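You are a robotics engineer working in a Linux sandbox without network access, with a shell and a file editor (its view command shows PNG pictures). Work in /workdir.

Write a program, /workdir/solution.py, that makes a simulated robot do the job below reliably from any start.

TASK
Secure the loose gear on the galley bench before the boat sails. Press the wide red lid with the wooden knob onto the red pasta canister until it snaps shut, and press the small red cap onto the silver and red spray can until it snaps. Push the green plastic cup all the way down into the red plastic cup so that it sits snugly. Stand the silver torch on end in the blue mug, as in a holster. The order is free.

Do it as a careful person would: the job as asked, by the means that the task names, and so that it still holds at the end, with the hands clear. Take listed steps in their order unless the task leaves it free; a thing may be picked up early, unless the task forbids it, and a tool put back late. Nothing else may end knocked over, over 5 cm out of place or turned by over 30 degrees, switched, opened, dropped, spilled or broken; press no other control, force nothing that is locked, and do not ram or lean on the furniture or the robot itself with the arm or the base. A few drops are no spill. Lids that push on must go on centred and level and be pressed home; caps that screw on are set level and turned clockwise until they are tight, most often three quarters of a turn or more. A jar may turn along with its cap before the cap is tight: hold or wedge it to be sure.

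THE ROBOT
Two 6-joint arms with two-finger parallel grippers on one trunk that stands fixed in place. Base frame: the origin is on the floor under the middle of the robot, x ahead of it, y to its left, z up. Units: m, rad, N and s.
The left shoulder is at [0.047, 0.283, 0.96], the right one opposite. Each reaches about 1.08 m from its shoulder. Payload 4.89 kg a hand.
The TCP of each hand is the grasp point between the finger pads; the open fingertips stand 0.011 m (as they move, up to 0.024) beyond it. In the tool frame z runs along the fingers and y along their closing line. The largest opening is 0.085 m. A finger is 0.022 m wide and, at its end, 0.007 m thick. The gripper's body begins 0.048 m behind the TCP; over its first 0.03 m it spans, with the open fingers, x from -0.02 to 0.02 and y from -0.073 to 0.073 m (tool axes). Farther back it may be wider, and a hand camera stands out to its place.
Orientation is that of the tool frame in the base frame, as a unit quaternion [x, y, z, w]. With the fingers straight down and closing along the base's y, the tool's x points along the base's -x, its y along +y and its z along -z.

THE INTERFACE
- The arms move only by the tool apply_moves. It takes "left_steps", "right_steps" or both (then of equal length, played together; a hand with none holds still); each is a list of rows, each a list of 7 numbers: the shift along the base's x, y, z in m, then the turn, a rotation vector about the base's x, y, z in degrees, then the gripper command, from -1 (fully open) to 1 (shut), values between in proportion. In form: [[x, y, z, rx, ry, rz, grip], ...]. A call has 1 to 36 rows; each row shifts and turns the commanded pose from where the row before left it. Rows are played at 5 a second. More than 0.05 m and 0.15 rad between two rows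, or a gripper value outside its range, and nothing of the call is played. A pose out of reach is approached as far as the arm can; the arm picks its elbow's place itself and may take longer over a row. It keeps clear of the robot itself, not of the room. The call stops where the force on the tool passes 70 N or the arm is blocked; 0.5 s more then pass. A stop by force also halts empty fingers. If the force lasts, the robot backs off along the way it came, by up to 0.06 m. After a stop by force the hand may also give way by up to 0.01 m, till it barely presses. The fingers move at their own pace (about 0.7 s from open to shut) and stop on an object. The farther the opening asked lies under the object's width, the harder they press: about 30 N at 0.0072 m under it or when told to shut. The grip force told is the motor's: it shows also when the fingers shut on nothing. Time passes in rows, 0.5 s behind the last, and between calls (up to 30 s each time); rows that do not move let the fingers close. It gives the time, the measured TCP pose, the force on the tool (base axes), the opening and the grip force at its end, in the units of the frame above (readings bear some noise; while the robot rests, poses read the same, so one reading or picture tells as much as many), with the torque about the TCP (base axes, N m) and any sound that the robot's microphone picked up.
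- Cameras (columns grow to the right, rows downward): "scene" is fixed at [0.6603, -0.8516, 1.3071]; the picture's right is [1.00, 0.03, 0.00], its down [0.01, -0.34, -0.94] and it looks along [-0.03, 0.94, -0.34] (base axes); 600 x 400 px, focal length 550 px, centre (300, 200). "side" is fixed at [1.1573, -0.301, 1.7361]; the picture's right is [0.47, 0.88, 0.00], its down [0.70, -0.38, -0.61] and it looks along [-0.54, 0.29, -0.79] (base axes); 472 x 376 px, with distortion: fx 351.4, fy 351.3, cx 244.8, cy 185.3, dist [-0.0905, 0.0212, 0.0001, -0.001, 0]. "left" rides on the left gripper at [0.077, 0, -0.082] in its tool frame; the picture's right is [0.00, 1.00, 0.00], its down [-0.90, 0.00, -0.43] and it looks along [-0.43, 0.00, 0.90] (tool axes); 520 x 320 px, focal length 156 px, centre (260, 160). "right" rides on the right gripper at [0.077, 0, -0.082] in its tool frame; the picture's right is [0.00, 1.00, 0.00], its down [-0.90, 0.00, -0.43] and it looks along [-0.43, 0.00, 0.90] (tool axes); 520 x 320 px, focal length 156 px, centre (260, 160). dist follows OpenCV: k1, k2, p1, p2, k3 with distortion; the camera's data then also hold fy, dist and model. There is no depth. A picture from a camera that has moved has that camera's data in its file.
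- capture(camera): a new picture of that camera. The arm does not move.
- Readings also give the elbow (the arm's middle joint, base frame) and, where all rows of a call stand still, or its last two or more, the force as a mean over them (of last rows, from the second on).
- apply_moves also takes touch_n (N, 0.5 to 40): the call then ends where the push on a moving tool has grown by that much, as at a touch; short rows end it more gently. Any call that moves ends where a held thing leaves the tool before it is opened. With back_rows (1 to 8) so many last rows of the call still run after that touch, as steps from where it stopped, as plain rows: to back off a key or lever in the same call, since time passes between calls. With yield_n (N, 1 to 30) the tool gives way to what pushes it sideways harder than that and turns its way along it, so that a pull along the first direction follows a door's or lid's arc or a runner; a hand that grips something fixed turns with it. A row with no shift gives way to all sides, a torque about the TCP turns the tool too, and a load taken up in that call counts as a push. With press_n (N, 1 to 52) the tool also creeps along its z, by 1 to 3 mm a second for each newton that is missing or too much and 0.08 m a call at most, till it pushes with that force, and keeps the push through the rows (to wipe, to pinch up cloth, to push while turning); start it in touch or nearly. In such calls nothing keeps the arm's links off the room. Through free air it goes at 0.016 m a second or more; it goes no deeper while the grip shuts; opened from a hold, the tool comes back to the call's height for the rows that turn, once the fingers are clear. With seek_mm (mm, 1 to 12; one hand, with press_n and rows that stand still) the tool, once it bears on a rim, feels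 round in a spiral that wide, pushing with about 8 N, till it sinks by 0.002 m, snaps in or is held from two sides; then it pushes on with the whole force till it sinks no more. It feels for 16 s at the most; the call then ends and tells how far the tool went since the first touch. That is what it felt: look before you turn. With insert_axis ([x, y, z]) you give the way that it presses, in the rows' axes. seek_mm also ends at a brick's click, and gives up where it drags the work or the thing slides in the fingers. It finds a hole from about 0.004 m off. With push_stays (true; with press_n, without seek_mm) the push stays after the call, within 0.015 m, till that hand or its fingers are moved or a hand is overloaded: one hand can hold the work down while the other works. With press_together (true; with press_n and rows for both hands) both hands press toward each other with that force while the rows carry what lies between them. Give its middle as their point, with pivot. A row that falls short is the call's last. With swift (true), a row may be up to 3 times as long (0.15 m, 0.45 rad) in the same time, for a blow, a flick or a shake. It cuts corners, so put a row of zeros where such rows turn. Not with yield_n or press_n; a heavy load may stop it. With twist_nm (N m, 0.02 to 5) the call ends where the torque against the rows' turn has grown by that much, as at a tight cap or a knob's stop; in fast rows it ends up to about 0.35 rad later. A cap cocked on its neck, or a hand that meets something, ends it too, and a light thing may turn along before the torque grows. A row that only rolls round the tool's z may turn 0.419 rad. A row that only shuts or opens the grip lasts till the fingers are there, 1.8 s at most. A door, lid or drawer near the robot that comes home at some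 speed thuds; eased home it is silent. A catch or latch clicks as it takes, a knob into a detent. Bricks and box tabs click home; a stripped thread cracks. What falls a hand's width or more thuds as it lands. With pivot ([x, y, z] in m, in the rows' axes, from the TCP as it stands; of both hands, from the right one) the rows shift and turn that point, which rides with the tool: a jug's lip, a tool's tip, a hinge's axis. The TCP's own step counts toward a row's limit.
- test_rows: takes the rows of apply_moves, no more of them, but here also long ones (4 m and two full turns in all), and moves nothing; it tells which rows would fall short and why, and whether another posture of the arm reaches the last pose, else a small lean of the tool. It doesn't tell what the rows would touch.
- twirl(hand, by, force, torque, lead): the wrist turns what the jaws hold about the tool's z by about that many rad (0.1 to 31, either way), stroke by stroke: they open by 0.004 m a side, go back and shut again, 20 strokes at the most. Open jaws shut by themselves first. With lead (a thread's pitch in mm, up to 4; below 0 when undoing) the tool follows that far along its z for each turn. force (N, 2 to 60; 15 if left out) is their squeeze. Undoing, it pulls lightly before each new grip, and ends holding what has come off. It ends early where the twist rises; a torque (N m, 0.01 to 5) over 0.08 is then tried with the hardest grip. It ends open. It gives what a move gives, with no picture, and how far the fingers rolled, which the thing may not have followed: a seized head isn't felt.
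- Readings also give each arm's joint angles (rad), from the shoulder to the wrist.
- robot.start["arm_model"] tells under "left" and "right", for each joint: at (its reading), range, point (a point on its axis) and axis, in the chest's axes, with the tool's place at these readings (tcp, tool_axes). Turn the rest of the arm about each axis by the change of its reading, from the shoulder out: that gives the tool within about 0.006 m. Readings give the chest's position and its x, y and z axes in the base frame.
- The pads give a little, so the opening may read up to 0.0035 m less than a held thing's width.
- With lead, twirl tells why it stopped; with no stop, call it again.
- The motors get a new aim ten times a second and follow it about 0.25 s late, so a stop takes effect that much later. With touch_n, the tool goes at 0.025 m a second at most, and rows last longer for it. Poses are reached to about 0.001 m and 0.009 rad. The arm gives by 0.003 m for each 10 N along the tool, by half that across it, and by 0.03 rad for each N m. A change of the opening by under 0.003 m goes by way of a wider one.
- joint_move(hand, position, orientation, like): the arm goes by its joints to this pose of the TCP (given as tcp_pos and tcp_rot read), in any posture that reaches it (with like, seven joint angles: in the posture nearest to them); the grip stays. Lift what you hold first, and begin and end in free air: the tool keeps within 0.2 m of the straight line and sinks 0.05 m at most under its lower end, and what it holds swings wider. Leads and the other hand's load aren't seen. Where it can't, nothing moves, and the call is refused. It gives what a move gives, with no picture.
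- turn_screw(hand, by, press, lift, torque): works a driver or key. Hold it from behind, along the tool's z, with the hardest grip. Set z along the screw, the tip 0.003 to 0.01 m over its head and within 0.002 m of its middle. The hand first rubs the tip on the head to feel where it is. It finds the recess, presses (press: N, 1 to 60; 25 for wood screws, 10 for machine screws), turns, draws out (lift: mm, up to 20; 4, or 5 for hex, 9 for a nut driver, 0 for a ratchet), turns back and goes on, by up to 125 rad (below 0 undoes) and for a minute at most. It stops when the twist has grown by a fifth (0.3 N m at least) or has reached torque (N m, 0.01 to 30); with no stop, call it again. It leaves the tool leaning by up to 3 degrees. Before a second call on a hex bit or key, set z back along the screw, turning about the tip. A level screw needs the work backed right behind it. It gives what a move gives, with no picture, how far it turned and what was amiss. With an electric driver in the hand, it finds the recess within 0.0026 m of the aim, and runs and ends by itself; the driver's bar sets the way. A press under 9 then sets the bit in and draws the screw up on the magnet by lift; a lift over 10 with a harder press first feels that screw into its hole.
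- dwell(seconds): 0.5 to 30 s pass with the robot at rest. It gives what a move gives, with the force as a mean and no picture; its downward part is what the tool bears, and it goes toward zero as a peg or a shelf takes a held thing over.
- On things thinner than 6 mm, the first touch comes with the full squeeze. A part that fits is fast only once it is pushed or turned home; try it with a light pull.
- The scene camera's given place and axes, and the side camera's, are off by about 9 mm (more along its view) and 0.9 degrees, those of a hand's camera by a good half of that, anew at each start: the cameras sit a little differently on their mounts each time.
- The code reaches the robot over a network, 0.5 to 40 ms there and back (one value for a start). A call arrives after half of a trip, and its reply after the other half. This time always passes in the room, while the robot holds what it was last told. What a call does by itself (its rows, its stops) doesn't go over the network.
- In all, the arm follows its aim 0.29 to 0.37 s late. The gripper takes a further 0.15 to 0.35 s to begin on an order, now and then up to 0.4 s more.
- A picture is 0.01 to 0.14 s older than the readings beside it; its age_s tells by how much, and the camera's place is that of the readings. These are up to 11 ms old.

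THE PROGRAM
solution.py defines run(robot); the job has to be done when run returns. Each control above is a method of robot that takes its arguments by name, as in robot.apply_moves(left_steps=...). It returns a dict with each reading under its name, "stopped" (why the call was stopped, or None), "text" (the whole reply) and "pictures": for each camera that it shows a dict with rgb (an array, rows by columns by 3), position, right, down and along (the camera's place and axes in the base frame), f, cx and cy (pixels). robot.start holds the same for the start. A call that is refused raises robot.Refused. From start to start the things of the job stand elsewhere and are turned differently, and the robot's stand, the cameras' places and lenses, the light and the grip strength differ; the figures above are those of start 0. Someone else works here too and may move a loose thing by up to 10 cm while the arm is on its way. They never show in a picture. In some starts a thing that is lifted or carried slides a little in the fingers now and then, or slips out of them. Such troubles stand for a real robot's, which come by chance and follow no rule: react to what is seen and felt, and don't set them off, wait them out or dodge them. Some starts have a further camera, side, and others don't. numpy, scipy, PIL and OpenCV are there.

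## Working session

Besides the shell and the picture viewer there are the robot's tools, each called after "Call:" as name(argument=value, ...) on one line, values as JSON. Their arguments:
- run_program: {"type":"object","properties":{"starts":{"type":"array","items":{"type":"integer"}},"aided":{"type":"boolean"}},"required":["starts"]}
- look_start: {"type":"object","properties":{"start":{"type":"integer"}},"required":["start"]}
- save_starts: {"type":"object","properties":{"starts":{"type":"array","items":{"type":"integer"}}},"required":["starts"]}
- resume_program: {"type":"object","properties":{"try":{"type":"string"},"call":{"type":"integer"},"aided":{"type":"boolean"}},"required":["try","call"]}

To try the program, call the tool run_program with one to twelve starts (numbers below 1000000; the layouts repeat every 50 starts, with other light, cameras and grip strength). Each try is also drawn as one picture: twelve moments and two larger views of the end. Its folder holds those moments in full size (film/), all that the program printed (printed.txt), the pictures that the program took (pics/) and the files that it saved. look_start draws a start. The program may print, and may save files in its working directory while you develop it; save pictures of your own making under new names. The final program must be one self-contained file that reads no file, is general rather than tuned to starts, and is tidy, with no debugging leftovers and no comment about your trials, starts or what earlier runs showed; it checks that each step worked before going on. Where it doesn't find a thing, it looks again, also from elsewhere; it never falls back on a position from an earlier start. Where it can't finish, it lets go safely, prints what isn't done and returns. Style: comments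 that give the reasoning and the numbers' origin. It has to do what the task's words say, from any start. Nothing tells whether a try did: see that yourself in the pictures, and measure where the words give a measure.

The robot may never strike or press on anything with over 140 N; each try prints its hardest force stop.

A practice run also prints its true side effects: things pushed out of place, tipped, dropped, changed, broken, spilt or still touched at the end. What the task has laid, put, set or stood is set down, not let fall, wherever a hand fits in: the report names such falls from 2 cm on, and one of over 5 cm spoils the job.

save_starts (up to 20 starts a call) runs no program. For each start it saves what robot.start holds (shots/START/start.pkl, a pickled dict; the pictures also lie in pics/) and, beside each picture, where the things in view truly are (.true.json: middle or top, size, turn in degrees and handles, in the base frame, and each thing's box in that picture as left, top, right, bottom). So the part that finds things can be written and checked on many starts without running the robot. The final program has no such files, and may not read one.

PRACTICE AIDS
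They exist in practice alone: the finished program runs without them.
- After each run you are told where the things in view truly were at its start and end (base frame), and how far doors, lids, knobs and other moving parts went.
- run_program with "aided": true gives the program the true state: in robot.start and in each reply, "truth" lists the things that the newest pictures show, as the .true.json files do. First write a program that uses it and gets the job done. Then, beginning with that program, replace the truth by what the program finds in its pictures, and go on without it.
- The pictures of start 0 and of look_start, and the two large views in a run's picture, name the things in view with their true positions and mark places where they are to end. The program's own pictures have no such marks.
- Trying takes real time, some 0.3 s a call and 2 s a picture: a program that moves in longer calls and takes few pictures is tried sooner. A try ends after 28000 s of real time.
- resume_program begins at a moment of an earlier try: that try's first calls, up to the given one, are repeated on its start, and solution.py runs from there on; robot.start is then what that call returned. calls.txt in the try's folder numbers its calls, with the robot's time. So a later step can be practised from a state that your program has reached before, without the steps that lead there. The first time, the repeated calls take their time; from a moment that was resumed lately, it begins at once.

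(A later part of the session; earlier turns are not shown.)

```bash
cd /workdir; cat src/50_bench.py src/55_cloth.py
```

```text
# ---------------------------------------------------------------- finding one's way about the bench

# In the order in which they are sought: each one found is masked out for those that look like it.
KINDS = [GREEN_CUP, CANISTER, LID, MUG, RED_CUP, CAP, CAN, TORCH]
WHOLE_BENCH = (0.42, -0.6), (1.1, 0.68)       # as far as the arms reach
LIKELY, SURE = 0.35, 0.5                      # worth a closer look; not reached by any look-alike
# Poses of the right hand that show its half of the bench from all sides; the left mirrors them.
SURVEY = np.array([(0.60, -0.22, 1.22, 0, 0), (0.84, -0.20, 1.15, 0, 0.26), (0.66, -0.40, 1.12, -1.3, -0.26),
                   (0.70, -0.17, 1.12, 1.3, 0), (0.62, -0.24, 1.13, 2.6, -0.35)])
PARKED = np.array([0.38, -0.55, 1.25, 0, 0])


def for_hand(hand, pose):
    return pose * [1, -1, 1, -1, 1] if hand == "left" else pose


class Bench:
    """What is known of the bench, and how the arms move and look about on it."""

    def __init__(self, robot):
        self.robot = robot
        self.arms = [Arm(robot, hand) for hand in HANDS]
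        self.things = {}              # by kind: where it was last seen; held and lost things are left out
        self.lost = {}                # by kind: where to begin looking for it
        self.views = {}               # by kind: pictures that show it where it is now
        self.rounds = 0               # how often the whole bench was looked over
        self.clutter = None
        self.cloth = None             # where the dish cloth lay at first

    @property
    def holder(self):
        return next((arm for arm in self.arms if arm.held), None)

    def other(self, arm):
        return self.arms[1 - self.arms.index(arm)]

    def costs(self, arm, poses, opening=None, held=None, handled=()):
        return strain(arm.hand, poses, arm.opening if opening is None else opening, self.things.values(),
                      self.clutter, held or arm.held, handled)

    def go(self, arm, goal):
        """Takes the arm to a pose through free air, with the other parked unless loaded; gives whether it could."""
        corners = route(arm.hand, arm.pose, goal, lambda poses: self.costs(arm, poses))
        if corners is None:
            return False
        if not self.other(arm).held:
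            self.park(self.other(arm))
        arm.move(*corners)
        return True

    def travel(self, arm, goal):
        if not self.go(arm, goal):
            raise Trouble(f"the {arm.hand} arm has no clear way")

    def park(self, arm):
        parked = for_hand(arm.hand, PARKED)
        if np.linalg.norm(arm.tcp - parked[:3]) > 0.02:
            corners = route(arm.hand, arm.pose, parked, lambda poses: self.costs(arm, poses))
            if corners is None:
                raise Trouble(f"the {arm.hand} arm has no clear way back")
            arm.move(*corners)

    def rise(self, arm, height):
        arm.move(highest(arm.hand, arm.pose, height))

    def about(self, arm, tcp, tool):
        """The things that can hide one another, with the arm's load as it is at this pose."""
        return [*self.things.values(), *([arm.held.moved(tool, tcp)] if arm.held else [])]

    def shown(self, arm, thing, pose):
        """How many points of a thing's outline the arm's camera would see from a pose."""
        tcp, tool = pose[:3], tool_axes(pose)
        return len(Sight(arm.camera, tcp, tool, arm.opening, self.about(arm, tcp, tool)).shows(thing)[0])

    def look(self, arm):
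        picture = self.robot.capture(camera=arm.hand)["pictures"][arm.hand]
        return View(arm.camera, picture, arm.opening, self.about(arm, arm.tcp, arm.tool))

    def look_at(self, arm, thing, height, turns, count):
        """Pictures of a thing from so many sides, with the TCP at a height and one of these (yaw, lean)."""
        poses = np.array([(*(thing.middle + away * level(way))[:2], height, *turn_)
                          for way, away, turn_ in product(YAWS[::3], (0.07, 0.12, 0.18), turns)])
        costs = self.costs(arm, poses)
        poses, costs = poses[costs < 3], costs[costs < 3]
        rays = poses[:, :3] + tool_axes(poses) @ arm.camera.place - thing.middle
        merits = [self.shown(arm, thing, pose) for pose in poses] / dot(rays, rays) ** 0.25 / (1 + costs)
        views = []
        for pose in poses[peaks(unit(rays), merits, count + 2, 0.6)]:
            if len(views) < count and self.go(arm, pose):
                views.append(self.look(arm))
        return views

    def look_all_round(self):
        """Pictures of the whole bench, each time from somewhat different places."""
        aside = 0.06 * min(self.rounds, 1) * level(2.4 * self.rounds)
        self.rounds += 1
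        views = []
        for arm in [self.holder] if self.holder else self.arms:
            for pose in SURVEY:
                pose = for_hand(arm.hand, pose + [*aside, 0, 0])
                pose[2] = max(pose[2], arm.safe_height)
                if arm.held:
                    pose[4] = arm.pose[4]
                if self.go(arm, pose):
                    views.append(self.look(arm))
        return views

    def survey(self):
        """Finds the things, and by them how the cameras sit on the hands."""
        views, cameras = self.look_all_round(), [arm.camera for arm in self.arms]
        # A wrong guess or two is outvoted here, and the true cameras then tell right from wrong.
        painted = [kind for kind in KINDS if kind.painted]
        guesses = [thing for kind in painted for thing in standing(kind, views, *WHOLE_BENCH)[:1]]
        fit(guesses, views, cameras=cameras, reaches=(8, 6, 4, 3, 2))
        for kind in KINDS:
            self.find(kind, views, *WHOLE_BENCH)
            for view in views:
                view.things = list(self.things.values())
        fitted = fit(self.things.values(), views, cameras=cameras, reaches=(3, 2, 2))
        self.things = {thing.kind: thing for thing, _ in fitted}
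        self.clutter = Clutter(views, list(self.things.values()))
        self.cloth = cloth_place(views, *WHOLE_BENCH)

    def find(self, kind, views, low, high):
        """Seeks a thing between two corners of the bench: as it is kept, fallen over, or on its target."""
        job = next((job for job in JOBS if job.kind is kind), None)
        rivals = [thing for thing in self.things.values() if thing.kind is not kind and thing.foot[2] < BENCH + 0.03]
        ways = [lying, standing] if kind is TORCH else [standing, lying]
        best, sureness = None, LIKELY
        for way in ways if job and self.clutter else ways[:1]:      # only what was handled can have fallen over
            for candidate in way(kind, views, low, high) if sureness < SURE else ():
                if any(rival.distance(candidate.middle) < 0.01 for rival in rivals):
                    continue
                thing, sure = best_of([candidate], views)
                if thing and self.clutter:                # what was there all along is a look-alike
                    sure -= 0.2 * np.mean(self.clutter.top(thing.surface()) > BENCH + 0.02)
                if sure > sureness:
                    best, sureness = thing, sure
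        if job and job.target in self.things and sureness < SURE:
            thing, sure = best_of(perched(kind, self.things[job.target], job.seat, views), views, LOOSE)
            if sure > sureness and covering(thing, views) > 0.5:
                best = thing
        if best:
            self.note(best, views)
        return best is not None

    def note(self, thing, views=()):
        self.things[thing.kind], self.views[thing.kind] = thing, list(views)
        self.lost.pop(thing.kind, None)

    def lose(self, kind):
        self.lost[kind] = self.things.pop(kind).middle

    def locate(self, kind):
        """Finds a lost thing, first round its last place and then on the whole bench; gives whether it did."""
        if kind in self.lost:
            place = self.lost.pop(kind)
            arm = self.holder or self.arms[int(place[1] < 0)]
            turns = [arm.pose[3:]] if arm.held else list(product(YAWS[::9], (0, 0.45)))
            views = self.look_at(arm, Thing(kind, np.append(place[:2], BENCH), UP), arm.safe_height, turns, 3)
            if views:                 # it may have been moved by 0.1 m, or have rolled somewhat farther
                self.find(kind, views, place[:2] - 0.16, place[:2] + 0.16)
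        if kind not in self.things:
            views = self.look_all_round()
            return bool(views) and self.find(kind, views, *WHOLE_BENCH)
        return True

    def confirm(self, kind, view):
        """Checks in a new picture that a thing is still there, and betters its place."""
        thing = self.things[kind]
        if len(view.shows(thing)[0]) < 30:
            return
        views = [view] + [v for v in self.views[kind] if np.linalg.norm(v.eye - thing.middle) < 0.3]
        if abs(thing.axis[2]) < 0.2:
            # A lying thing's long sides fit just as well when it is shifted along them or turned round.
            thing = refit(thing, [laid(kind, thing.middle + shift * thing.axis, bearing(thing.axis) + flip)
                                  for shift, flip in product(np.arange(-0.06, 0.061, 0.005), (0, np.pi))], [view])[0]
        if fit([thing], [view])[0][1] < 0.4:
            self.lose(kind)
            raise Trouble(f"the {kind.name} is not where it was")
        # Older pictures help only if the thing has not been moved since.
        (thing, _), = fit([thing], [view])
        views = [v for v in views if v is view or fit([thing], [v], 0 * ON_BENCH, reaches=(2,))[0][1] > 0.4]
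        self.note(fit([thing], views, reaches=(3, 2, 2))[0][0], views)

    def measure_load(self, arm, view):
        """Sees whether the load has slid or swung in the fingers."""
        if arm.emptied:
            raise Trouble(f"the {arm.held.kind.name} has slipped out of the fingers")
        load, (x, y, z) = arm.load, arm.tool.T
        # Between the pads it can only swing about the closing line and slide across it, mostly down.
        freedom = block_diag([0.004 * x, 0.001 * y, 0.004 * z], [0.01 * x, 0.06 * y, 0.01 * z])
        swings = [turn(angle * y) for angle in np.radians(np.arange(-42, 43, 6))]
        slides = [aside * np.cross(y, UP) - down * UP
                  for aside, down in product((-0.008, 0, 0.008), np.arange(-0.015, 0.066, 0.005))]
        poses = [load.moved(swing, arm.tcp - swing @ arm.tcp + slide) for swing, slide in product(swings, slides)]
        seen, sure = refit(load, poses, [view], freedom)
        # The grasp itself tells the place better than one picture does, unless that differs by over 4 mm.
        if sure > LIKELY and max(np.linalg.norm(seen.at(h) - load.at(h)) for h in (0, load.kind.height)) > 0.004:
            arm.hold(seen)

    def resting_places(self, kind, near):
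        """Ways to stand or lay a thing on free parts of the bench, behind its rail; the nearest first."""
        places = grid((0.62, -0.45), (0.92, 0.46), 0.04, BENCH).reshape(-1, 3)
        others = [thing for thing in self.things.values() if thing.kind is not kind]
        for place in sorted(places, key=lambda place: np.linalg.norm((place - near)[:2])):
            ways = [laid(kind, place, yaw) for yaw in YAWS[::3]] if kind is TORCH else [Thing(kind, place, UP)]
            for thing in ways:
                points = thing.surface()
                if (self.clutter.top(points).max() <= BENCH
                        and all(other.distance(points, with_handle=True).min() > 0.03 for other in others)):
                    yield thing


# ---------------------------------------------------------------- the dish cloth
#
# The cloth can catch on the foot of a cup that stands on it, and come up with it.  It then holds
# fast against a straight pull, but peels off when drawn along the wall toward the mouth.  That
# would swing a cup held by its rim, so meanwhile the other hand holds it level, near its foot.

INWARD = {"left": -np.pi / 4, "right": np.pi / 4}       # at these yaws the hands meet at right angles
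# Where the cup's foot is as it changes hands and as it lies level, with the right hand helping.
# Both arms have room to move there, and their wrists stay above the capped can.
MEETING, PEELING = np.array([0.55, 0.05, 1.22]), np.array([0.525, -0.125, 1.30])
# The cup in the helping hand's tool frame, held 0.035 m above its foot, and its width there.
SIDE_HOLD = Thing(GREEN_CUP, np.array([0.035, 0, -0.012]), np.array([-1.0, 0, 0])), 0.063


def way_in(pose):
    """The corners by which a hand comes up to a pose beside the other hand: level, then along its fingers."""
    near = pose - np.append(0.06 * tool_axes(pose)[:, 2], [0, 0])
    return near - np.append(0.15 * level(pose[3]), [0, 0]), near


class ClothCare(Bench):
    """How the two hands free the green cup of the dish cloth, and put the cloth back."""

    def __init__(self, robot):
        super().__init__(robot)
        self.taken = None             # the arm that picked the load up, how it held it, and at what width
        self.caught = False           # whether the cloth hangs on the cup
        self.cloth_moved = False      # whether it ever did
        self.pinches = [0.0, 0.02, -0.02, 0.04]       # how much deeper each try is to reach into it

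    def may_catch(self, thing):
        """Whether the thing is the green cup, and stands on the cloth or has not yet been freed of it."""
        on_cloth = self.cloth is not None and np.linalg.norm(thing.foot - self.cloth) < 0.12
        return thing.kind is GREEN_CUP and (on_cloth or self.caught)

    def free_load(self):
        """Takes a caught cloth off the load, from wherever that work stands.  The load ends held as it was."""
        arm, *hold = self.taken
        helper = self.other(arm)
        mirror = np.array([1, 1 if helper.hand == "right" else -1, 1])
        while self.caught and self.pinches:
            deeper = self.pinches.pop(0)
            if arm.held:
                self.hand_over(arm, helper, MEETING * mirror, *SIDE_HOLD)
            self.peel(arm, helper, PEELING * mirror, deeper)
        if helper.held:
            self.hand_over(helper, arm, MEETING * mirror, *hold)

    def hand_over(self, giver, taker, place, held, width):
        """Passes the cup, upright with its foot at the place, into this hold of the other hand."""
        for _ in range(2):            # the second time it is set straight, if it has swung
            self.travel(giver, placings(giver.held, Thing(GREEN_CUP, place, UP), INWARD[giver.hand])[0])
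            self.measure_load(giver, self.look(giver))
        grasp, = placings(held, giver.load, INWARD[taker.hand])
        try:
            taker.set_opening(FULL_OPENING)
            taker.move(*way_in(grasp))
            taker.move(grasp, guard=4)
            if not taker.clasp(giver.load, width):
                raise Trouble(f"the {taker.hand} hand could not take the green cup over")
            giver.held = None
        finally:
            self.withdraw(taker if giver.held else giver)

    def withdraw(self, arm):
        arm.set_opening(FULL_OPENING)
        arm.move(*way_in(arm.pose)[::-1])
        self.park(arm)

    def peel(self, arm, helper, place, deeper):
        """Pinches the cloth where it hangs below the level cup's foot, draws it off and lays it back."""
        yaw = INWARD[arm.hand]
        cup = Thing(GREEN_CUP, place, level(-yaw))
        self.travel(helper, placings(helper.held, cup, -yaw)[0])

        def below(along, down, ahead):
            """Leaning by 75 degrees, the hand passes between the other hand above and the can below."""
            return np.array([*(cup.at(along) - down * UP + ahead * level(yaw)), yaw, np.radians(75)])

        pinch = below(0, 0.085, deeper)
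        try:
            arm.move(*way_in(pinch))
            self.caught = cloth_at(self.look(arm), pinch[:3])
            if self.caught:
                arm.move(pinch, guard=8)
                arm.set_opening(0)
                arm.follow(arm.path([below(0, 0.135, 0)]), touch_n=3)       # down till it is taut
                arm.move(below(0.06, 0.07, -0.015), below(0.28, 0.07, -0.015), guard=20)
                if cloth_at(self.look(arm), arm.tcp):
                    self.caught = False
                    self.lay_cloth(arm)
        finally:
            self.withdraw(arm)

    def low_over(self, arm, place):
        """The easiest pose for pinching the cloth or laying it down at a place."""
        poses = np.array([(*(place + 0.04 * UP), yaw, lean) for yaw, lean in product(YAWS, LEANS)])
        costs = sum(self.costs(arm, raised(poses, lift), 0.06) for lift in (0, 0.12, 0.24))
        costs += poses[:, 4] ** 2 - 0.2 * np.cos(poses[:, 3] - arm.pose[3])
        if np.isinf(costs.min()):
            raise Trouble("the dish cloth is out of reach")
        return poses[costs.argmin()]

    def lay_cloth(self, arm):
        """Carries the pinched cloth at its present height to where it lay, and lowers it there."""
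        pose = self.low_over(arm, self.cloth)
        self.travel(arm, highest(arm.hand, pose, arm.tcp[2]))
        arm.push(arm.tcp[2] - pose[2], 3, 0.01)
        arm.set_opening(0.06)
        self.rise(arm, arm.safe_height)

    def tidy_cloth(self):
        """Shifts the freed cloth till its middle is within 0.03 m of where it was; gives whether it is."""
        arm = self.arms[int(self.cloth[1] < 0)]
        for _ in range(0 if self.caught else 5):
            with suppress(Trouble, self.robot.Refused):
                arm.set_opening(0.06)
                self.rise(arm, arm.safe_height)
                views = self.look_at(arm, Thing(GREEN_CUP, self.cloth, UP), BENCH + 0.28, [(0, 0.2), (-1.5, 0.2)], 2)
                place = cloth_place(views, self.cloth[:2] - 0.28, self.cloth[:2] + 0.28) if views else None
                if place is None:
                    place = cloth_place(self.look_all_round(), *WHOLE_BENCH)
                if place is None:
                    return False
                if np.linalg.norm(place - self.cloth) < 0.03:
                    return True
                self.travel(arm, raised(self.low_over(arm, place), 0.08))
                arm.push(0.12, 3, 0.004)
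                self.rise(arm, arm.tcp[2] + 0.007)        # the fingertips reach farther as they shut
                arm.set_opening(0)
                self.rise(arm, BENCH + 0.08)
                self.lay_cloth(arm)
        return False
```

```bash
cd /workdir; cat src/60_galley.py; cat dev/trace.py
```

```text
# ---------------------------------------------------------------- the work

EASY = 1.5                # a plan with less strain is not worth a regrasp


class Galley(ClothCare):
    """The steps of the work."""

    def __init__(self, robot):
        super().__init__(robot)
        self.home = set()             # the jobs whose thing was heard or felt to go home
        self.presses = 0              # how often the present job's thing was pressed since it was put on
        self.failed = []              # the grasps that met something on the way in, or came up empty

    def seat(self, job):
        """The job's thing as it is to end."""
        return Thing(job.kind, self.things[job.target].at(job.seat), UP)

    def on_target(self, job, thing):
        """Whether the thing's foot is on or in the target."""
        if job.target not in self.things:
            return False
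        offset = thing.foot - self.seat(job).foot
        return np.linalg.norm(offset[:2]) < 0.03 and -0.015 < offset[2] < job.target.height - job.seat + 0.015

    def headroom(self, job, goal):
        """How far above its goal a load is clear, even if it slides as far as it can and still be held."""
        rim = job.target.height - job.seat if self.on_target(job, goal) else 0
        return rim + max(0.025, job.kind.height - job.hold)

    def placing_costs(self, job, arm, held, goal):
        """What it costs, at each of the placings, to bring the load to a goal and let go of it."""
        poses = placings(held, goal)
        handled = [goal] + ([self.things[job.target]] if self.on_target(job, goal) else [])
        costs = sum(share * self.costs(arm, raised(poses, lift), job.opening, held, handled)
                    for share, lift in ((1, 0), (0.5, self.headroom(job, goal))))
        # Leaning the other way, the camera sees less of what lies below the load.
        return costs + 0.3 * poses[:, 4] ** 2 + 0.3 * ramp(-poses[:, 4], 0.3, 1.0) * goal.upright

    def choose(self, job, thing, goal):
        """The least strain with which the thing is brought to a goal, and the arm and the grasp for that."""
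        poses = grasps(job, thing)
        bias = 0.3 * poses[:, 4] ** 2
        if self.may_catch(thing):     # only a hand that leans forward can hold it out to the other one
            bias += poses[:, 4] < 0.2
        for failed in self.failed:    # shun its closing line and its lean
            if np.linalg.norm(failed[:3] - thing.at(job.hold)) < 0.04:
                bias += np.cos(poses[:, 3] - failed[3]) ** 2 * np.cos(poses[:, 4] - failed[4]) ** 4
        options = [(np.inf, None, None)]
        for arm in self.arms:
            taking = sum(share * self.costs(arm, raised(poses, lift), job.opening, handled=[thing])
                         for share, lift in ((1, 0), (0.3, 0.05), (0.3, 0.11)))
            taking += bias + 0.02 * np.abs(np.nan_to_num(posture(arm.hand, poses)[0][:, 5]))
            putting = {}              # it depends only on how the thing lies in the fingers
            for pose, cost in zip(poses[np.isfinite(taking)], taking[np.isfinite(taking)]):
                held = in_tool(thing, pose)
                key = tuple(np.round(held.axis[::2], 2))
                if key not in putting:
                    putting[key] = self.placing_costs(job, arm, held, goal).min()
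                options.append((cost + putting[key], arm, pose))
        return min(options, key=lambda option: option[0])

    def fetch(self, job):
        """Picks the thing up for its seat.  Where that is awkward, it is first put in a better place."""
        thing = self.things[job.kind]
        cost, arm, grasp = self.choose(job, thing, self.seat(job))
        detour, least = None, cost - 0.5
        for rest in islice(self.resting_places(job.kind, thing.middle), 60):
            if cost < EASY or least < EASY:
                break
            onward = self.choose(job, rest, self.seat(job))[0]
            there, *how = self.choose(job, thing, rest) if onward < least else [np.inf]
            if there + onward < least:
                detour, least = (*how, rest), there + onward
        if detour:
            arm, grasp, rest = detour
            self.take(job, arm, grasp)
            self.set_down(job, arm, rest)
            cost, arm, grasp = self.choose(job, rest, self.seat(job))
        if np.isinf(cost):
            raise Trouble(f"no grasp brings the {job.kind.name} to the {job.target.name}")
        self.take(job, arm, grasp)

    def take(self, job, arm, grasp):
        self.close_on(job, arm, grasp)
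        self.home.discard(job)
        self.presses = 0
        thing, self.taken = arm.load, (arm, arm.held, arm.width)
        self.rise(arm, arm.tcp[2] + self.headroom(job, thing))
        view = self.look(arm)
        self.measure_load(arm, view)
        if self.may_catch(thing) and not cloth_stayed(thing.foot, self.views[job.kind], [view]):
            self.caught = self.cloth_moved = True
        self.free_load()

    def close_on(self, job, arm, grasp):
        """Takes hold of the thing, looking at it again on each stage of the way down."""
        planned = self.things[job.kind]
        clear = planned.surface()[:, 2].max() - grasp[2] + 0.026      # the fingertips are then above it
        self.failed.append(grasp)     # till it has proved good
        arm.set_opening(job.opening)
        self.travel(arm, raised(grasp, clear + 0.07))
        for lift in (clear + 0.012, 0, 0):
            self.confirm(job.kind, self.look(arm))
            thing, pose = self.things[job.kind], grasp.copy()
            pose[:3] += thing.at(job.hold) - planned.at(job.hold)
            pose[3] += np.cross(planned.axis, thing.axis)[2]
            if np.linalg.norm((pose - grasp)[:3]) > 0.025 or thing.axis @ planned.axis < 0.95:
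                self.failed.pop()
                raise Trouble(f"the {job.kind.name} needs another grasp")
            if np.linalg.norm(raised(pose, lift)[:3] - arm.tcp) > 0.001:
                arm.move(raised(pose, lift), guard=4)
        if not arm.clasp(self.things[job.kind], job.width):
            self.lose(job.kind)
            raise Trouble(f"the fingers did not close on the {job.kind.name}")
        self.failed.pop()
        del self.things[job.kind]

    def best_placing(self, job, arm, goal):
        """The number of the placing that suits the arm best, or None."""
        rolls = posture(arm.hand, np.vstack([arm.pose, placings(arm.held, goal)]))[0][:, 5]
        costs = self.placing_costs(job, arm, arm.held, goal) + 0.02 * np.abs(np.nan_to_num(rolls[1:] - rolls[0]))
        return costs.argmin() if np.isfinite(costs.min()) else None

    def set_down(self, job, arm, rest):
        """Sets the load down on the bench, by touch."""
        way = self.best_placing(job, arm, rest)
        if way is None:
            raise Trouble(f"the {job.kind.name} can't be set down there")
        for lift in (0.06, 0.025):
            self.travel(arm, raised(placings(arm.held, rest)[way], lift))
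            self.measure_load(arm, self.look(arm))
        if not arm.push(0.04, 2.5, 0.0015):
            raise Trouble(f"the {job.kind.name} did not meet the bench")
        self.let_go(job, arm, rest)

    def put_back(self, job, arm):
        """Frees the hand of a load that it can't bring home."""
        for rest in self.resting_places(job.kind, arm.load.middle):
            if self.best_placing(job, arm, rest) is not None:
                return self.set_down(job, arm, rest)
        raise Trouble(f"there is no room for the {job.kind.name}")

    def put(self, job, arm, just_found):
        """Brings the load over its seat, looks at it and, unless just found, at the target, and lowers it home."""
        way, lift = self.best_placing(job, arm, self.seat(job)), self.headroom(job, self.seat(job))
        if way is None:
            self.put_back(job, arm)
            raise Trouble(f"the {job.target.name} is out of this grasp's reach")

        def above(height):
            return raised(placings(arm.held, self.seat(job))[way], height)

        # Where the load would hide half the target from right above, look from beside it first.
        if not just_found and self.shown(arm, self.things[job.target], above(lift)) < 100:
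            for view in self.look_at(arm, self.things[job.target], above(lift + 0.01)[2], [above(0)[3:]], 1):
                self.measure_load(arm, view)
                self.confirm(job.target, view)
        self.travel(arm, above(lift))
        view = self.look(arm)
        self.measure_load(arm, view)
        if not just_found:
            self.confirm(job.target, view)

        over_rim = job.target.height - job.seat + 0.01
        arm.settle(above(lift))
        arm.settle(above(over_rim))
        arm.heard = ""
        arm.push(over_rim - 0.005, 4, 0.004)              # gently, to 5 mm above the seat
        if job.fit == "snap" and self.shortfall(job, arm) > job.lead:
            arm.seek()
        if self.shortfall(job, arm) > job.lead and "snap" not in arm.heard:
            self.rise(arm, above(lift)[2])
            self.put_back(job, arm)   # the bench sets it straight for a new grasp
            raise Trouble(f"the {job.kind.name} met the {job.target.name} too early")
        self.push_home(job, arm)

    def shortfall(self, job, arm):
        """How far the load is above its seat."""
        return arm.load.foot[2] - self.seat(job).foot[2]

    def push_home(self, job, arm):
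        """Pushes the load onto its seat and lets go of it.  A cup that stops short is pushed twice as hard."""
        for force in (job.push, 2 * job.push) if job.fit == "snug" else (job.push,):
            if not arm.push(max(self.shortfall(job, arm), 0) + 0.012, force, 0.001) and "snap" not in arm.heard:
                self.lose(job.target)
                raise Trouble(f"the {job.kind.name} did not meet the {job.target.name}")
            if "snap" in arm.heard if job.fit == "snap" else self.shortfall(job, arm) < 0.002:
                self.home.add(job)
                break
        self.let_go(job, arm, self.seat(job))

    def let_go(self, job, arm, thing):
        """Opens before it lifts, or the fingers would pull a lid off again."""
        arm.set_opening(job.opening)
        arm.held = None
        self.note(thing)
        self.rise(arm, max(thing.surface()[:, 2].max(), arm.tcp[2]) + 0.05)

    def push_again(self, job):
        """Takes hold of the cup where it sits and pushes it on.  Fingertips on its thin rim would tip it over."""
        cost, arm, grasp = self.choose(job, self.things[job.kind], self.seat(job))
        if np.isinf(cost):
            raise Trouble(f"the {job.kind.name} is out of reach")
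        self.close_on(job, arm, grasp)
        self.presses += 1
        self.push_home(job, arm)

    def press(self, job):
        """Presses a lid home with the fingertips, which can't slide as the grip can."""
        opening, height = job.tips
        seat = Thing(job.kind, np.append(self.things[job.kind].at(height)[:2], self.seat(job).foot[2]), UP)
        poses = np.array([(*seat.at(height), yaw, lean) for yaw, lean in product(YAWS, LEANS)])
        tool = tool_axes(poses)
        # Leaning fingers meet it with their lower corners.
        poses[:, :3] -= finger_reach(opening) * tool[..., 2] + 0.011 * np.sign(poses[:, 4:].round(3)) * tool[..., 0]
        costs = np.array([self.costs(arm, poses, opening, handled=[seat, self.things[job.target]])
                          + 2 * poses[:, 4] ** 2 - 0.02 * np.cos(poses[:, 3] - arm.pose[3])
                          + 0.1 * np.linalg.norm(arm.tcp - seat.foot) for arm in self.arms])
        if np.isinf(costs.min()):
            raise Trouble(f"the {job.kind.name} is out of reach")
        hand, way = np.unravel_index(costs.argmin(), costs.shape)
        arm, pose = self.arms[hand], poses[way]
        clear = self.things[job.kind].surface()[:, 2].max() - seat.at(height)[2] + 0.015
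        arm.set_opening(opening)
        self.travel(arm, raised(pose, clear + 0.03))
        arm.settle(raised(pose, clear))
        arm.heard = ""
        self.presses += 1
        arm.push(clear + 0.004, 3, 0.003)
        met = arm.push(arm.tcp[2] - pose[2] + 0.012, job.push + 5 * self.presses, 0.001)
        if met and ("snap" in arm.heard or arm.tcp[2] < pose[2] + 0.002):
            self.home.add(job)
        self.rise(arm, pose[2] + clear + 0.025)

    def inspect(self, job):
        """Looks from two sides at the target, and at how the thing sits on it."""
        seat = self.seat(job)
        arm = min(self.arms, key=lambda arm: np.linalg.norm(arm.tcp - seat.foot))
        views = self.look_at(arm, seat, seat.at(job.kind.height)[2] + 0.05, [arm.pose[3:], (0, 0), (0, 0.45)], 2)
        if not views:
            raise Trouble(f"the {job.target.name} can't be looked at")
        # The press may have shifted the pair.
        target = self.things[job.target]
        shifts = grid((-0.03, -0.03), (0.031, 0.031), 0.005, 0).reshape(-1, 3)
        target, sure = refit(target, [target.moved(np.eye(3), shift) for shift in shifts], views)
        if sure < 0.25:
            self.lose(job.kind)
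            self.lose(job.target)
            raise Trouble(f"the {job.target.name} is not where it was")
        self.note(target, views)
        thing, sure = best_of(perched(job.kind, target, job.seat, views), views, LOOSE)
        if sure < 0.25 or covering(thing, views) < 0.5:
            self.lose(job.kind)
            raise Trouble(f"the {job.kind.name} is not on the {job.target.name}")
        self.note(thing, views)

    def sits(self, job, aside, high, tilt):
        """Whether the thing, as last seen, is within these bounds of its seat at the level of the target's top."""
        if job.kind not in self.things:
            return False
        thing, rim = self.things[job.kind], job.target.height - job.seat
        offset = thing.at(rim) - self.seat(job).at(rim)
        return np.linalg.norm(offset[:2]) < aside and -0.015 < offset[2] < high and thing.axis[2] > np.cos(tilt)

    def done(self, job):
        """The torch may stand anywhere on the mug's floor; the others must be home by ear or touch, and look it."""
        if job.fit == "loose":
            return self.sits(job, 0.03, 0.015, 0.5)
        return job in self.home and self.sits(job, 0.007, 0.005, 0.1)

    def do(self, job):
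        """One attempt at a job, from wherever it stands; gives whether it is then done."""
        if self.clutter is None:
            self.survey()
        if self.holder:
            self.free_load()
        just_found = self.holder and job.target not in self.things
        for kind in [job.target, *([] if self.holder else [job.kind]), *self.lost]:
            if not self.locate(kind) and kind in (job.kind, job.target):
                raise Trouble(f"the {kind.name} is not to be seen")
        if self.done(job):
            return True
        # What its target already guides needs only a press; lifting it might take the target along.
        # But a lid that two presses don't bring home is put on anew.
        guided = self.sits(job, 0.01, job.lead + 0.004, 0.25) or self.sits(job, 0.03, job.lead / 2, 0.25)
        if guided and job.fit == "snap" and self.presses < 2:
            self.press(job)
        elif guided and job.fit == "snug":
            self.push_again(job)
        else:
            if not self.holder:
                self.fetch(job)
            self.put(job, self.holder, just_found)
        self.inspect(job)
        return self.done(job)

    def recover(self, job):
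        """After trouble, lets things come to rest, sees what the hands still hold, and gets them clear."""
        reading = self.robot.dwell(seconds=1.0)
        for arm in self.arms:
            arm.reading = reading
            if arm.held and arm.emptied:
                self.lost[job.kind], arm.held = arm.load.middle, None
            if arm.held is None and arm.grip > 0.9:
                arm.set_opening(job.opening)
            self.rise(arm, arm.safe_height)

    def finish(self, job):
        """Works at a job till it is done or plainly can't be; gives whether it is."""
        self.presses = 0
        for attempt in range(8):
            try:
                if attempt:
                    self.recover(job)
                if self.do(job):
                    return True
                if job.fit == "snug" and self.presses:
                    return False      # something is in the way, and more force won't help
            except (Trouble, self.robot.Refused) as trouble:
                print(f"Beginning again: {trouble}.")
        for _ in range(2):
            with suppress(Trouble, self.robot.Refused):
                self.recover(job)
                if self.holder:
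                    self.put_back(job, self.holder)
        if self.holder:               # as a last resort, lower it onto whatever lies below
            arm = self.holder
            with suppress(Trouble, self.robot.Refused):
                arm.push(arm.tcp[2] - BENCH, 2.5, 0.005)
                self.let_go(job, arm, arm.load)
            arm.held = None
        return False


def run(robot):
    galley = Galley(robot)
    for job in JOBS:
        if not galley.finish(job):
            print(f"Not done: {job.text}.")
    if galley.cloth_moved and not galley.tidy_cloth():
        print("Not done: put the dish cloth, which came up with the green cup, back in its place.")
    for arm in galley.arms:
        with suppress(Trouble, robot.Refused):            # the hands touch nothing already
            galley.rise(arm, arm.safe_height)

# ======== development only ========
import pickle as _pk, time as _tm, traceback as _tb, functools as _ft
np.set_printoptions(precision=1,suppress=True,linewidth=200)
class _Log:
    def __init__(s,robot):
        s.r=robot; s.start=robot.start; s.Refused=robot.Refused; s.log=[('start',{},s.pack(robot.start))]; s.truth=[]; s.clock=0
    def pack(s,rep):
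        rep=dict(rep)
        if rep.get('pictures'): rep['pictures']={c:{**p,'rgb':cv2.imencode('.png',p['rgb'])[1]} for c,p in rep['pictures'].items() if c in HANDS}
        return rep
    def __getattr__(s,name):
        def f(**kw):
            rep=getattr(s.r,name)(**kw); s.log.append((name,kw,s.pack(rep)))
            if 'clock' in rep: s.clock=rep['clock']
            if name=='capture': s.truth=rep.get('truth') or []
            if name=='apply_moves' and ('seek_mm' in kw or rep['stopped'] or rep.get('heard') or 'touch_n' in kw and kw['touch_n']!=4):
                h='left' if 'left_steps' in kw else 'right'
                _p('move',h,'SEEK' if 'seek_mm' in kw else kw.get('touch_n'),'z %.4f'%rep[h+'_tcp_pos'][2],'F',rep[h+'_wrist_force'],'w',rep[h+'_gripper_width'],rep.get('heard',''),str(rep['stopped'])[:60])
            return rep
        return f
_R=None; _OUT=[]
def _p(*a): _OUT.append('%3d %5.1f '%(len(_R.log)-1,_R.clock)+' '.join(map(str,a)))
def _true(kind,near):
    best=None
    for t in _R.truth:
        n=t['name']
        ok={LID:n=='lid' and max(t['size'])>.1 and t['size'][0]<.12,CAP:n=='lid' and abs(t['size'][0]-.066)<.003,CAN:n=='penetrating oil can',CANISTER:n=='canister',TORCH:n=='torch',MUG:n=='mug blue',RED_CUP:n=='plastic cup',GREEN_CUP:n=='plastic cup'}[kind]
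        if ok:
            c=np.array(t['centre'] if 'centre' in t else t['top'])
            if best is None or np.linalg.norm(c-near)<np.linalg.norm(best[0]-near): best=c,t.get('tilt')
    return best
def _err(th):
    t=_true(th.kind,th.middle)
    return '%s at %s'%(th.kind.name,(th.middle*1000).round())+(' err %s tilt %.1f/%s'%((th.middle-t[0])*1000,np.degrees(np.arccos(min(th.axis[2],1))),t[1]) if t else '')
def _wrap(name,after):
    f=getattr(Galley,name)
    def g(self,*a,**k):
        r=f(self,*a,**k); after(self,r,*a); return r
    setattr(Galley,name,g)
_fit=fit; _LAST=[0]
_FITS=[None]
def fit(*a,**k):
    r=_fit(*a,**k); _LAST.append(r[0][1] if r else 0); _FITS[0]=r; return r
_cov=covering
def covering(*a):
    r=_cov(*a); _p('  covering %.2f'%r); return r
_best=best_of; _BEST=[]
def best_of(c,*a,**k):
    import sys
    r=_best(c,*a,**k); who=sys._getframe(1).f_code.co_name; _BEST.append(r)
    if who=='inspect' or who=='find' and r[1]>.33: _p(' ',who,r[0] and _err(r[0]),r[0] and r[0].axis,'%.2f'%r[1])
    return r
_wrap('survey',lambda s,r:_p('cams',*[a.camera.error*1000 for a in s.arms]))
_wrap('confirm',lambda s,r,k,v:_p('confirm',_err(s.things[k]),'n',len(v.shows(s.things[k])[0]),'sup %.2f'%_LAST[-1]))
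_refit=refit; _RF=[None]
def refit(*a,**k):
    import sys
    n=len(_BEST); r=_refit(*a,**k); _RF[0]=(r,' '.join('%.2f'%b[1] for b in _BEST[n:]))
    if sys._getframe(1).f_code.co_name=='inspect': _p('  target',_err(r[0]),'%.2f'%r[1],_RF[0][1])
    return r
def _ml(s,r,a,v):
    (t,u),alt=_RF[0]
    _p('load',_err(a.load),'held',a.held.foot*1000,'seen',t and (t.middle-a.load.middle)@a.tool*1000,'%.2f [%s]'%(u,alt),'w',a.opening)
_wrap('measure_load',_ml)
def _before(name,fn):
    f=getattr(Galley,name)
    def g(self,*a,**k):
        fn(self,*a); return f(self,*a,**k)
    setattr(Galley,name,g)
_before('take',lambda s,j,a,g:_p('TAKE',j.kind.name,a.hand,g[:3]*1000,np.degrees(g[3:])))
_before('set_down',lambda s,j,a,g:_p('SETDOWN',g.middle*1000,g.axis))
_before('press',lambda s,j:_p('PRESS'))
_before('let_go',lambda s,j,a,t:_p('letgo',a.tcp*1000,np.degrees(a.pose[3:]),'foot-goal',(a.load.foot-t.foot)*1000,'f',a.read('grasp_force')))
_wrap('inspect',lambda s,r,j:_p('inspect',s.done(j),j.kind in s.things and (s.things[j.kind].foot-s.things[j.target].at(j.seat))*1000))
def _cl():
    c=[t['centre'] for t in _R.truth if t['name']=='dish cloth']; return c and np.array(c[0])*1000
_before('hand_over',lambda s,g,t,*a:_p('HANDOVER',g.hand))
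_before('peel',lambda s,a,h,p,d:_p('PEEL',d))
_before('lay_cloth',lambda s,a:_p('LAY w',a.opening,'tcp',a.tcp*1000,'cloth',_cl()))
_before('withdraw',lambda s,a:_p('withdraw',a.hand,a.tcp*1000,np.degrees(a.pose[3:]),'w',[b.opening for b in s.arms],'F',a.read('wrist_force')))
_wrap('tidy_cloth',lambda s,r:_p('TIDY',r))
_cp=cloth_place
def cloth_place(*a):
    r=_cp(*a); _p('cloth_place',r is not None and r[:2]*1000,'true',_cl()); return r
_ca=cloth_at
def cloth_at(view,point):
    r=_ca(view,point); _p('cloth_at',r,'%.3f'%pick(view.colours['blue'],view.project(point+0.01*np.array(list(product(range(-3,4),repeat=3))))).mean(),'true',_cl(),'point',point*1000); return r
_STATE={}
def _st(s,v,a): _STATE[len(_R.log)-1]=dict(hand=a.hand,err=a.camera.error.copy(),opening=a.opening,held=a.held and a.held.kind.name,clutter=None,things=[(t.kind.name,t.foot,t.axis) for t in v.things])
_wrap('look',_st)
_print=print
def print(*a): _p('PRINT',*a); _print(*a)
_run=run
def run(robot):
    global _R
    _R=_Log(robot); t=_tm.process_time()
    try: _run(_R)
    except Exception: _p(_tb.format_exc()); _print(_tb.format_exc())
    finally:
        import resource; _p('cpu %.0f rss %d'%(_tm.process_time()-t,resource.getrusage(resource.RUSAGE_SELF).ru_maxrss/1000))
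        _pk.dump((_R.log,_STATE),open('log.pkl','wb')); open('trace.txt','w').write('\n'.join(_OUT)+'\n')
```

```bash
cd /workdir; cat src/10_things.py; sed -n 1,140p src/20_vision.py
```

```text
# ---------------------------------------------------------------- the things

class Kind:
    """A solid of revolution.  All its measures are given in mm and kept in m.

    The profile lists (height, radius) from the foot up.  The outline borders on the colour
    up to the height painted.  creases are the profile's corners that show as a line whenever
    they face the camera.  A handle stands out that far, on any side.
    """

    def __init__(self, name, profile, colour, painted=1000, creases=(), handle=0):
        self.name, self.colour, self.creases = name, colour, creases
        self.painted, self.handle = painted / 1000, handle / 1000
        self.z, self.r = np.array(profile, float).T / 1000
        self.height, self.radius = self.z[-1], self.r.max()
        # Outward normals (axial, radial) of the foot, each band of the wall and the top.
        walls = unit(np.c_[-np.diff(self.r), np.diff(self.z)])
        self.normals = np.vstack([[-1, 0], walls, [1, 0]])


# The profiles are the things' own measures, as their outlines give them from close by.
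CUP_PROFILE = [(0, 26), (4, 28.7), (100, 36.4)]
CANISTER = Kind("pasta canister", [(0, 51), (2, 52.8), (135, 52.5)], "red", painted=134, creases=(2,))
LID = Kind("canister lid", [(0, 54.7), (14, 54.8), (19, 50), (26, 5), (32, 5), (35, 9.5), (39, 10.5), (43, 7)],
           "red", painted=20)
CAN = Kind("spray can", [(0, 32), (125.5, 31.9), (138, 26.6), (146, 16), (150, 15.7), (150.1, 8), (161, 7.7)],
           "silver", painted=0, creases=(1, 4))
CAP = Kind("spray can cap", [(0, 31.7), (41, 31.8), (46, 28)], "red")
RED_CUP = Kind("red cup", CUP_PROFILE, "red", creases=(2,))
GREEN_CUP = Kind("green cup", CUP_PROFILE, "green", creases=(2,))
MUG = Kind("blue mug", [(0, 37), (5, 40), (78, 42.4)], "blue", painted=77, creases=(2,), handle=33)
TORCH = Kind("torch", [(0, 21.5), (40, 21.5), (62, 14), (166, 14)], "silver", painted=0)


@dataclass
class Thing:
    kind: Kind
    foot: np.ndarray      # middle of the foot (of the torch: of its lens)
    axis: np.ndarray      # unit vector from the foot to the top

    def at(self, height):
        return self.foot + height * self.axis

    @property
    def middle(self):
        return self.at(self.kind.height / 2)

    @property
    def upright(self):
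        return self.axis[2] > 0.9

    def moved(self, rotation, shift):
        """The same thing after x -> rotation @ x + shift."""
        return Thing(self.kind, rotation @ self.foot + shift, rotation @ self.axis)

    def distance(self, points, with_handle=False):
        """Distance of points from the surface, negative inside; hollows count as solid."""
        offset = points - self.foot
        z = offset @ self.axis
        radial = np.sqrt(np.maximum(dot(offset, offset) - z * z, 0.0))
        beside = radial - np.interp(z, self.kind.z, self.kind.r) - with_handle * self.kind.handle
        beyond = np.maximum(-z, z - self.kind.height)
        return np.hypot(np.maximum(beside, 0), np.maximum(beyond, 0)) + np.minimum(np.maximum(beside, beyond), 0)

    def surface(self):
        """Rings of points on the wall, at most 0.03 apart."""
        heights = np.linspace(0, self.kind.height, 2 + int(self.kind.height / 0.03))
        ring = level(np.arange(12) * np.pi / 6) @ Rotation.align_vectors([self.axis], [UP])[0].as_matrix().T
        return np.vstack([self.at(h) + np.interp(h, self.kind.z, self.kind.r) * ring for h in heights])


def laid(kind, place, yaw):
    """A thing on its side with its middle over the place and its top toward the yaw."""
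    # It rests on the line that touches its profile on both sides of its middle.
    slopes = np.linspace(-0.15, 0.15, 61)
    heights = np.max(kind.r - slopes[:, None] * (kind.z - kind.height / 2), axis=1)
    axis = unit(level(yaw) + slopes[heights.argmin()] * UP)
    return Thing(kind, np.append(place[:2], BENCH + heights.min()) - kind.height / 2 * axis, axis)


def outline(kind, feet, axes, eye, gap):
    """The outlines that an eye sees of many placements of a kind, a point about every gap.

    Gives, for each point: the placement's index, the point's height on the thing, the point,
    and the outward normal of the plane through the eye and the outline there.
    """
    to_eye = eye - feet
    above = dot(to_eye, axes)[:, None]
    toward = to_eye - above * axes
    away = np.maximum(np.linalg.norm(toward, axis=1), 1e-6)[:, None]
    toward = toward / away
    parts = []      # height, radius, angle from the eye's side, tangent (axial, radial, round), shown

    # A corner of the profile is on the outline where only one of its two faces is seen.
    # Tangents run counterclockwise as the eye sees them.
    for i, (z, r) in enumerate(zip(kind.z, kind.r)):
        lower, upper = kind.normals[i], kind.normals[i + 1]
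        if lower[1] * upper[0] - lower[0] * upper[1] < 0:
            continue                                     # a groove hides behind its faces
        count = max(4, int(2 * np.pi * r / gap))
        phi = (np.arange(count) + 0.5) * 2 * np.pi / count
        sees_lower, sees_upper = (n[1] * (away * np.cos(phi) - r) + n[0] * (above - z) > 0 for n in (lower, upper))
        shown = (sees_lower != sees_upper) | (sees_lower & (i in kind.creases))
        parts.append((z, r, phi, 0.0, 0.0, np.where(sees_lower, -1.0, 1.0), shown))
    # A band of the wall is on the outline along the two lines where the sight grazes it.
    for i, (nz, nr) in enumerate(kind.normals[1:-1]):
        dz, dr = kind.z[i + 1] - kind.z[i], kind.r[i + 1] - kind.r[i]
        count = int(round(dz / gap))
        share = (np.arange(count) + 0.5) / max(count, 1)
        cosine = (kind.r[i] - nz * (above - kind.z[i]) / nr) / away
        for side in (1, -1):
            parts.append((kind.z[i] + share * dz, kind.r[i] + share * dr, side * np.arccos(np.clip(cosine, -1, 1)),
                          side * dz, side * dr, 0.0, np.abs(cosine) < 1))
    *columns, shown = (np.concatenate(c, axis=1) for c in zip(*(np.broadcast_arrays(*p) for p in parts)))
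    which = np.nonzero(shown)[0]
    z, r, phi, axial, radial, around = (column[shown][:, None] for column in columns)
    axis, toward, beside = axes[which], toward[which], np.cross(axes, toward)[which]
    cos, sin = np.cos(phi), np.sin(phi)
    outward = cos * toward + sin * beside
    points = feet[which] + z * axis + r * outward
    tangents = axial * axis + radial * outward + around * (cos * beside - sin * toward)
    normals = np.cross(unit(points - eye), unit(tangents))
    # A line that runs along the sight is short in the picture, so its points are thinned out.
    kept = np.arange(len(points)) * 0.618 % 1 < 2 * np.linalg.norm(normals, axis=1)
    return which[kept], z[kept, 0], points[kept], normals[kept]


# ---------------------------------------------------------------- pictures

SIGHT = 0.55          # farther off, a hand camera has under 0.3 pixels to the mm


def finger_reach(opening):
    """How far the fingertips stand beyond the TCP: 0.011 m wide open, 0.024 m shut."""
    return 0.024 - 0.013 * (opening / FULL_OPENING) ** 2.5


def picture_pose(picture):
    return np.array(picture["position"], float), np.array([picture[k] for k in ("right", "down", "along")], float).T


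class Camera:
    """A hand camera: its lens, its told place on the tool, and how far it truly sits from there."""

    def __init__(self, picture, tcp, tool):
        eye, axes = picture_pose(picture)
        self.place, self.axes = tool.T @ (eye - tcp), tool.T @ axes
        self.focal, self.shape = picture["f"], picture["rgb"].shape[:2]
        self.centre = np.array([picture["cx"], picture["cy"]]) - 0.5   # pixels count from their middles
        self.error = np.zeros(6)       # shift and rotation vector, in the camera's axes


class Sight:
    """What a hand camera would have before it at a pose of the tool, with these things about."""

    def __init__(self, camera, tcp, tool, opening, things):
        self.camera, self.tcp, self.tool, self.opening, self.things = camera, tcp, tool, opening, things

    @property
    def eye(self):
        return self.tcp + self.tool @ (self.camera.place + self.camera.axes @ self.camera.error[:3])

    @property
    def axes(self):
        return self.tool @ self.camera.axes @ turn(self.camera.error[3:])

    def project(self, points):
        local = (points - self.eye) @ self.axes
        return self.camera.focal * local[..., :2] / np.maximum(local[..., 2:], 1e-3) + self.camera.centre

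    def sees(self, points):
        """Whether the points are ahead of the camera and near enough to make things out."""
        rays = points - self.eye
        return (np.linalg.norm(rays, axis=-1) < SIGHT) & (unit(rays) @ self.axes[:, 2] > 0.35)

    def others(self, kind):
        return [thing for thing in self.things if thing.kind is not kind]

    def clear(self, things=()):
        """1 where the picture shows the room; 0 on the border, the own fingers and these things."""
        half, tip = self.opening / 2, finger_reach(self.opening)
        # Each part is the hull of rectangles (half width in x, y from, y to, z) in the tool frame.
        pad = [(0.012, half, half + 0.008, tip), (0.014, half, half + 0.016, tip - 0.038)]
        links = [(0.019, half - 0.004, half + 0.022, tip - 0.038), (0.02, 0.006, 0.075, -0.085)]
        palm = [(0.021, 0.0, 0.03, -0.051), (0.038, 0.0, 0.038, -0.075)]
        hulls = [self.tcp + [(x, side * y, z) for w, *ys, z in part for x in (-w, w) for y in ys] @ self.tool.T
                 for part, side in product((pad, links, palm), (1, -1))]
        eye, ahead = self.eye, self.axes[:, 2]
        hulls += [outline(t.kind, t.foot[None], t.axis[None], eye, 0.01)[2] for t in things]
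        clear = np.zeros(self.camera.shape, np.uint8)
        clear[1:-1, 1:-1] = 1
        for points in hulls:
            points = points[(points - eye) @ ahead > 0.01]
            if len(points):
                cv2.fillConvexPoly(clear, cv2.convexHull(self.project(points).astype(np.int32)), 0)
        return cv2.erode(clear, np.ones((5, 5), np.uint8))

    def trace(self, kind, feet, axes, gap, clear):
        """The outlines in the clear part of the picture: placement, height, point, pixel, outward direction."""
        which, heights, points, normals = outline(kind, feet, axes, self.eye, gap)
        pixels = self.project(points)
        seen = pick(clear, pixels) > 0
        return which[seen], heights[seen], points[seen], pixels[seen], unit(normals[seen] @ self.axes[:, :2])

    def shows(self, thing):
        """The part of a thing's outline that nothing hides: points, pixels, outward directions."""
        _, _, points, pixels, out = self.trace(thing.kind, thing.foot[None], thing.axis[None], 0.003, self.clear())
        rays = points[:, None] + np.linspace(0.02, 0.9, 30)[:, None] * (self.eye - points)[:, None]
        free = self.sees(points)
        for other in self.others(thing.kind):
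            free &= other.distance(rays).min(axis=1, initial=1.0) > 0.002
        return points[free], pixels[free], out[free]


class View(Sight):
    """A picture of a hand camera, with what the searches need of it."""

    def __init__(self, camera, picture, opening, things):
        eye, axes = picture_pose(picture)
        tool = axes @ camera.axes.T
        super().__init__(camera, eye - tool @ camera.place, tool, opening, things)

        # The bench is the bright, nearly grey part of any picture: it sets white.
        rgb = picture["rgb"].astype(np.float32)
        grey = rgb[(rgb.min(axis=2) > 0.7 * rgb.max(axis=2)) & (rgb.max(axis=2) > 90)]
        red, green, blue = cv2.split(rgb / (np.median(grey, axis=0) if len(grey) > 500 else 200.0))
        self.tones = cv2.merge([(red + green + blue) / 3, red - green, blue - green])
        value = np.maximum(np.maximum(red, green), blue) + 0.05
        dx, dy = (cv2.Sobel(blur(self.tones, 0.6), -1, *order, scale=1 / 8) for order in ((1, 0), (0, 1)))
        steep = dot(dx, dx) + dot(dy, dy)
        # The way that edges run, as a doubled angle, so that crossing edges cancel in a blur.
        self.grain = cv2.merge([dot(dx, dx) - dot(dy, dy), 2 * dot(dx, dy)]) / (steep + 0.03 ** 2)[..., None]
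        busy, greyish = ramp(np.sqrt(steep), 0.015, 0.045), ramp(np.abs(red - blue) / value, 0.4, 0.2)
        self.colours = {
            # Varnished wood is as far from grey as the red things, but has more green than blue.
            "red": ramp((red - green) / value, 0.15, 0.4) * ramp((blue - green) / value, -0.22, -0.1),
            "green": ramp((green - np.maximum(red, blue)) / value, 0.05, 0.2),
            "blue": ramp((blue - red) / value, 0.1, 0.3),
            # Bare metal is grey like the bench, but full of highlights.
            "silver": greyish * busy,
        }
        plain = (busy < 0.5) & (np.abs(self.tones[..., 1:]).max(axis=2) < 0.15) & (self.tones[..., 0] > 0.45)
        self.bare = cv2.erode(plain.astype(np.uint8), np.ones((5, 5), np.uint8))


def blur(image, width):
    return cv2.GaussianBlur(image, (0, 0), width)


def pick(image, pixels):
    """The nearest pixels' values; beyond the picture, those of its border."""
    column = np.clip(pixels[..., 0] + 0.5, 0, image.shape[1] - 1).astype(int)
    row = np.clip(pixels[..., 1] + 0.5, 0, image.shape[0] - 1).astype(int)
    return image[row, column]


# ---------------------------------------------------------------- fitting outlines to edges

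# How a thing may differ from its given pose: rows of (shift, rotation vector).
ON_BENCH = np.diag([0.05, 0.05, 0, 0, 0, 0.5])
LOOSE = np.diag([0.01, 0.01, 0.01, 0.15, 0.15, 0])
ON_MOUNT = np.array([0.005] * 3 + [0.008] * 3)          # a camera: about 5 mm and half a degree


def edges(view, thing, reach):
    """Looks for the thing's edge within reach pixels of each outline point that nothing hides.
```

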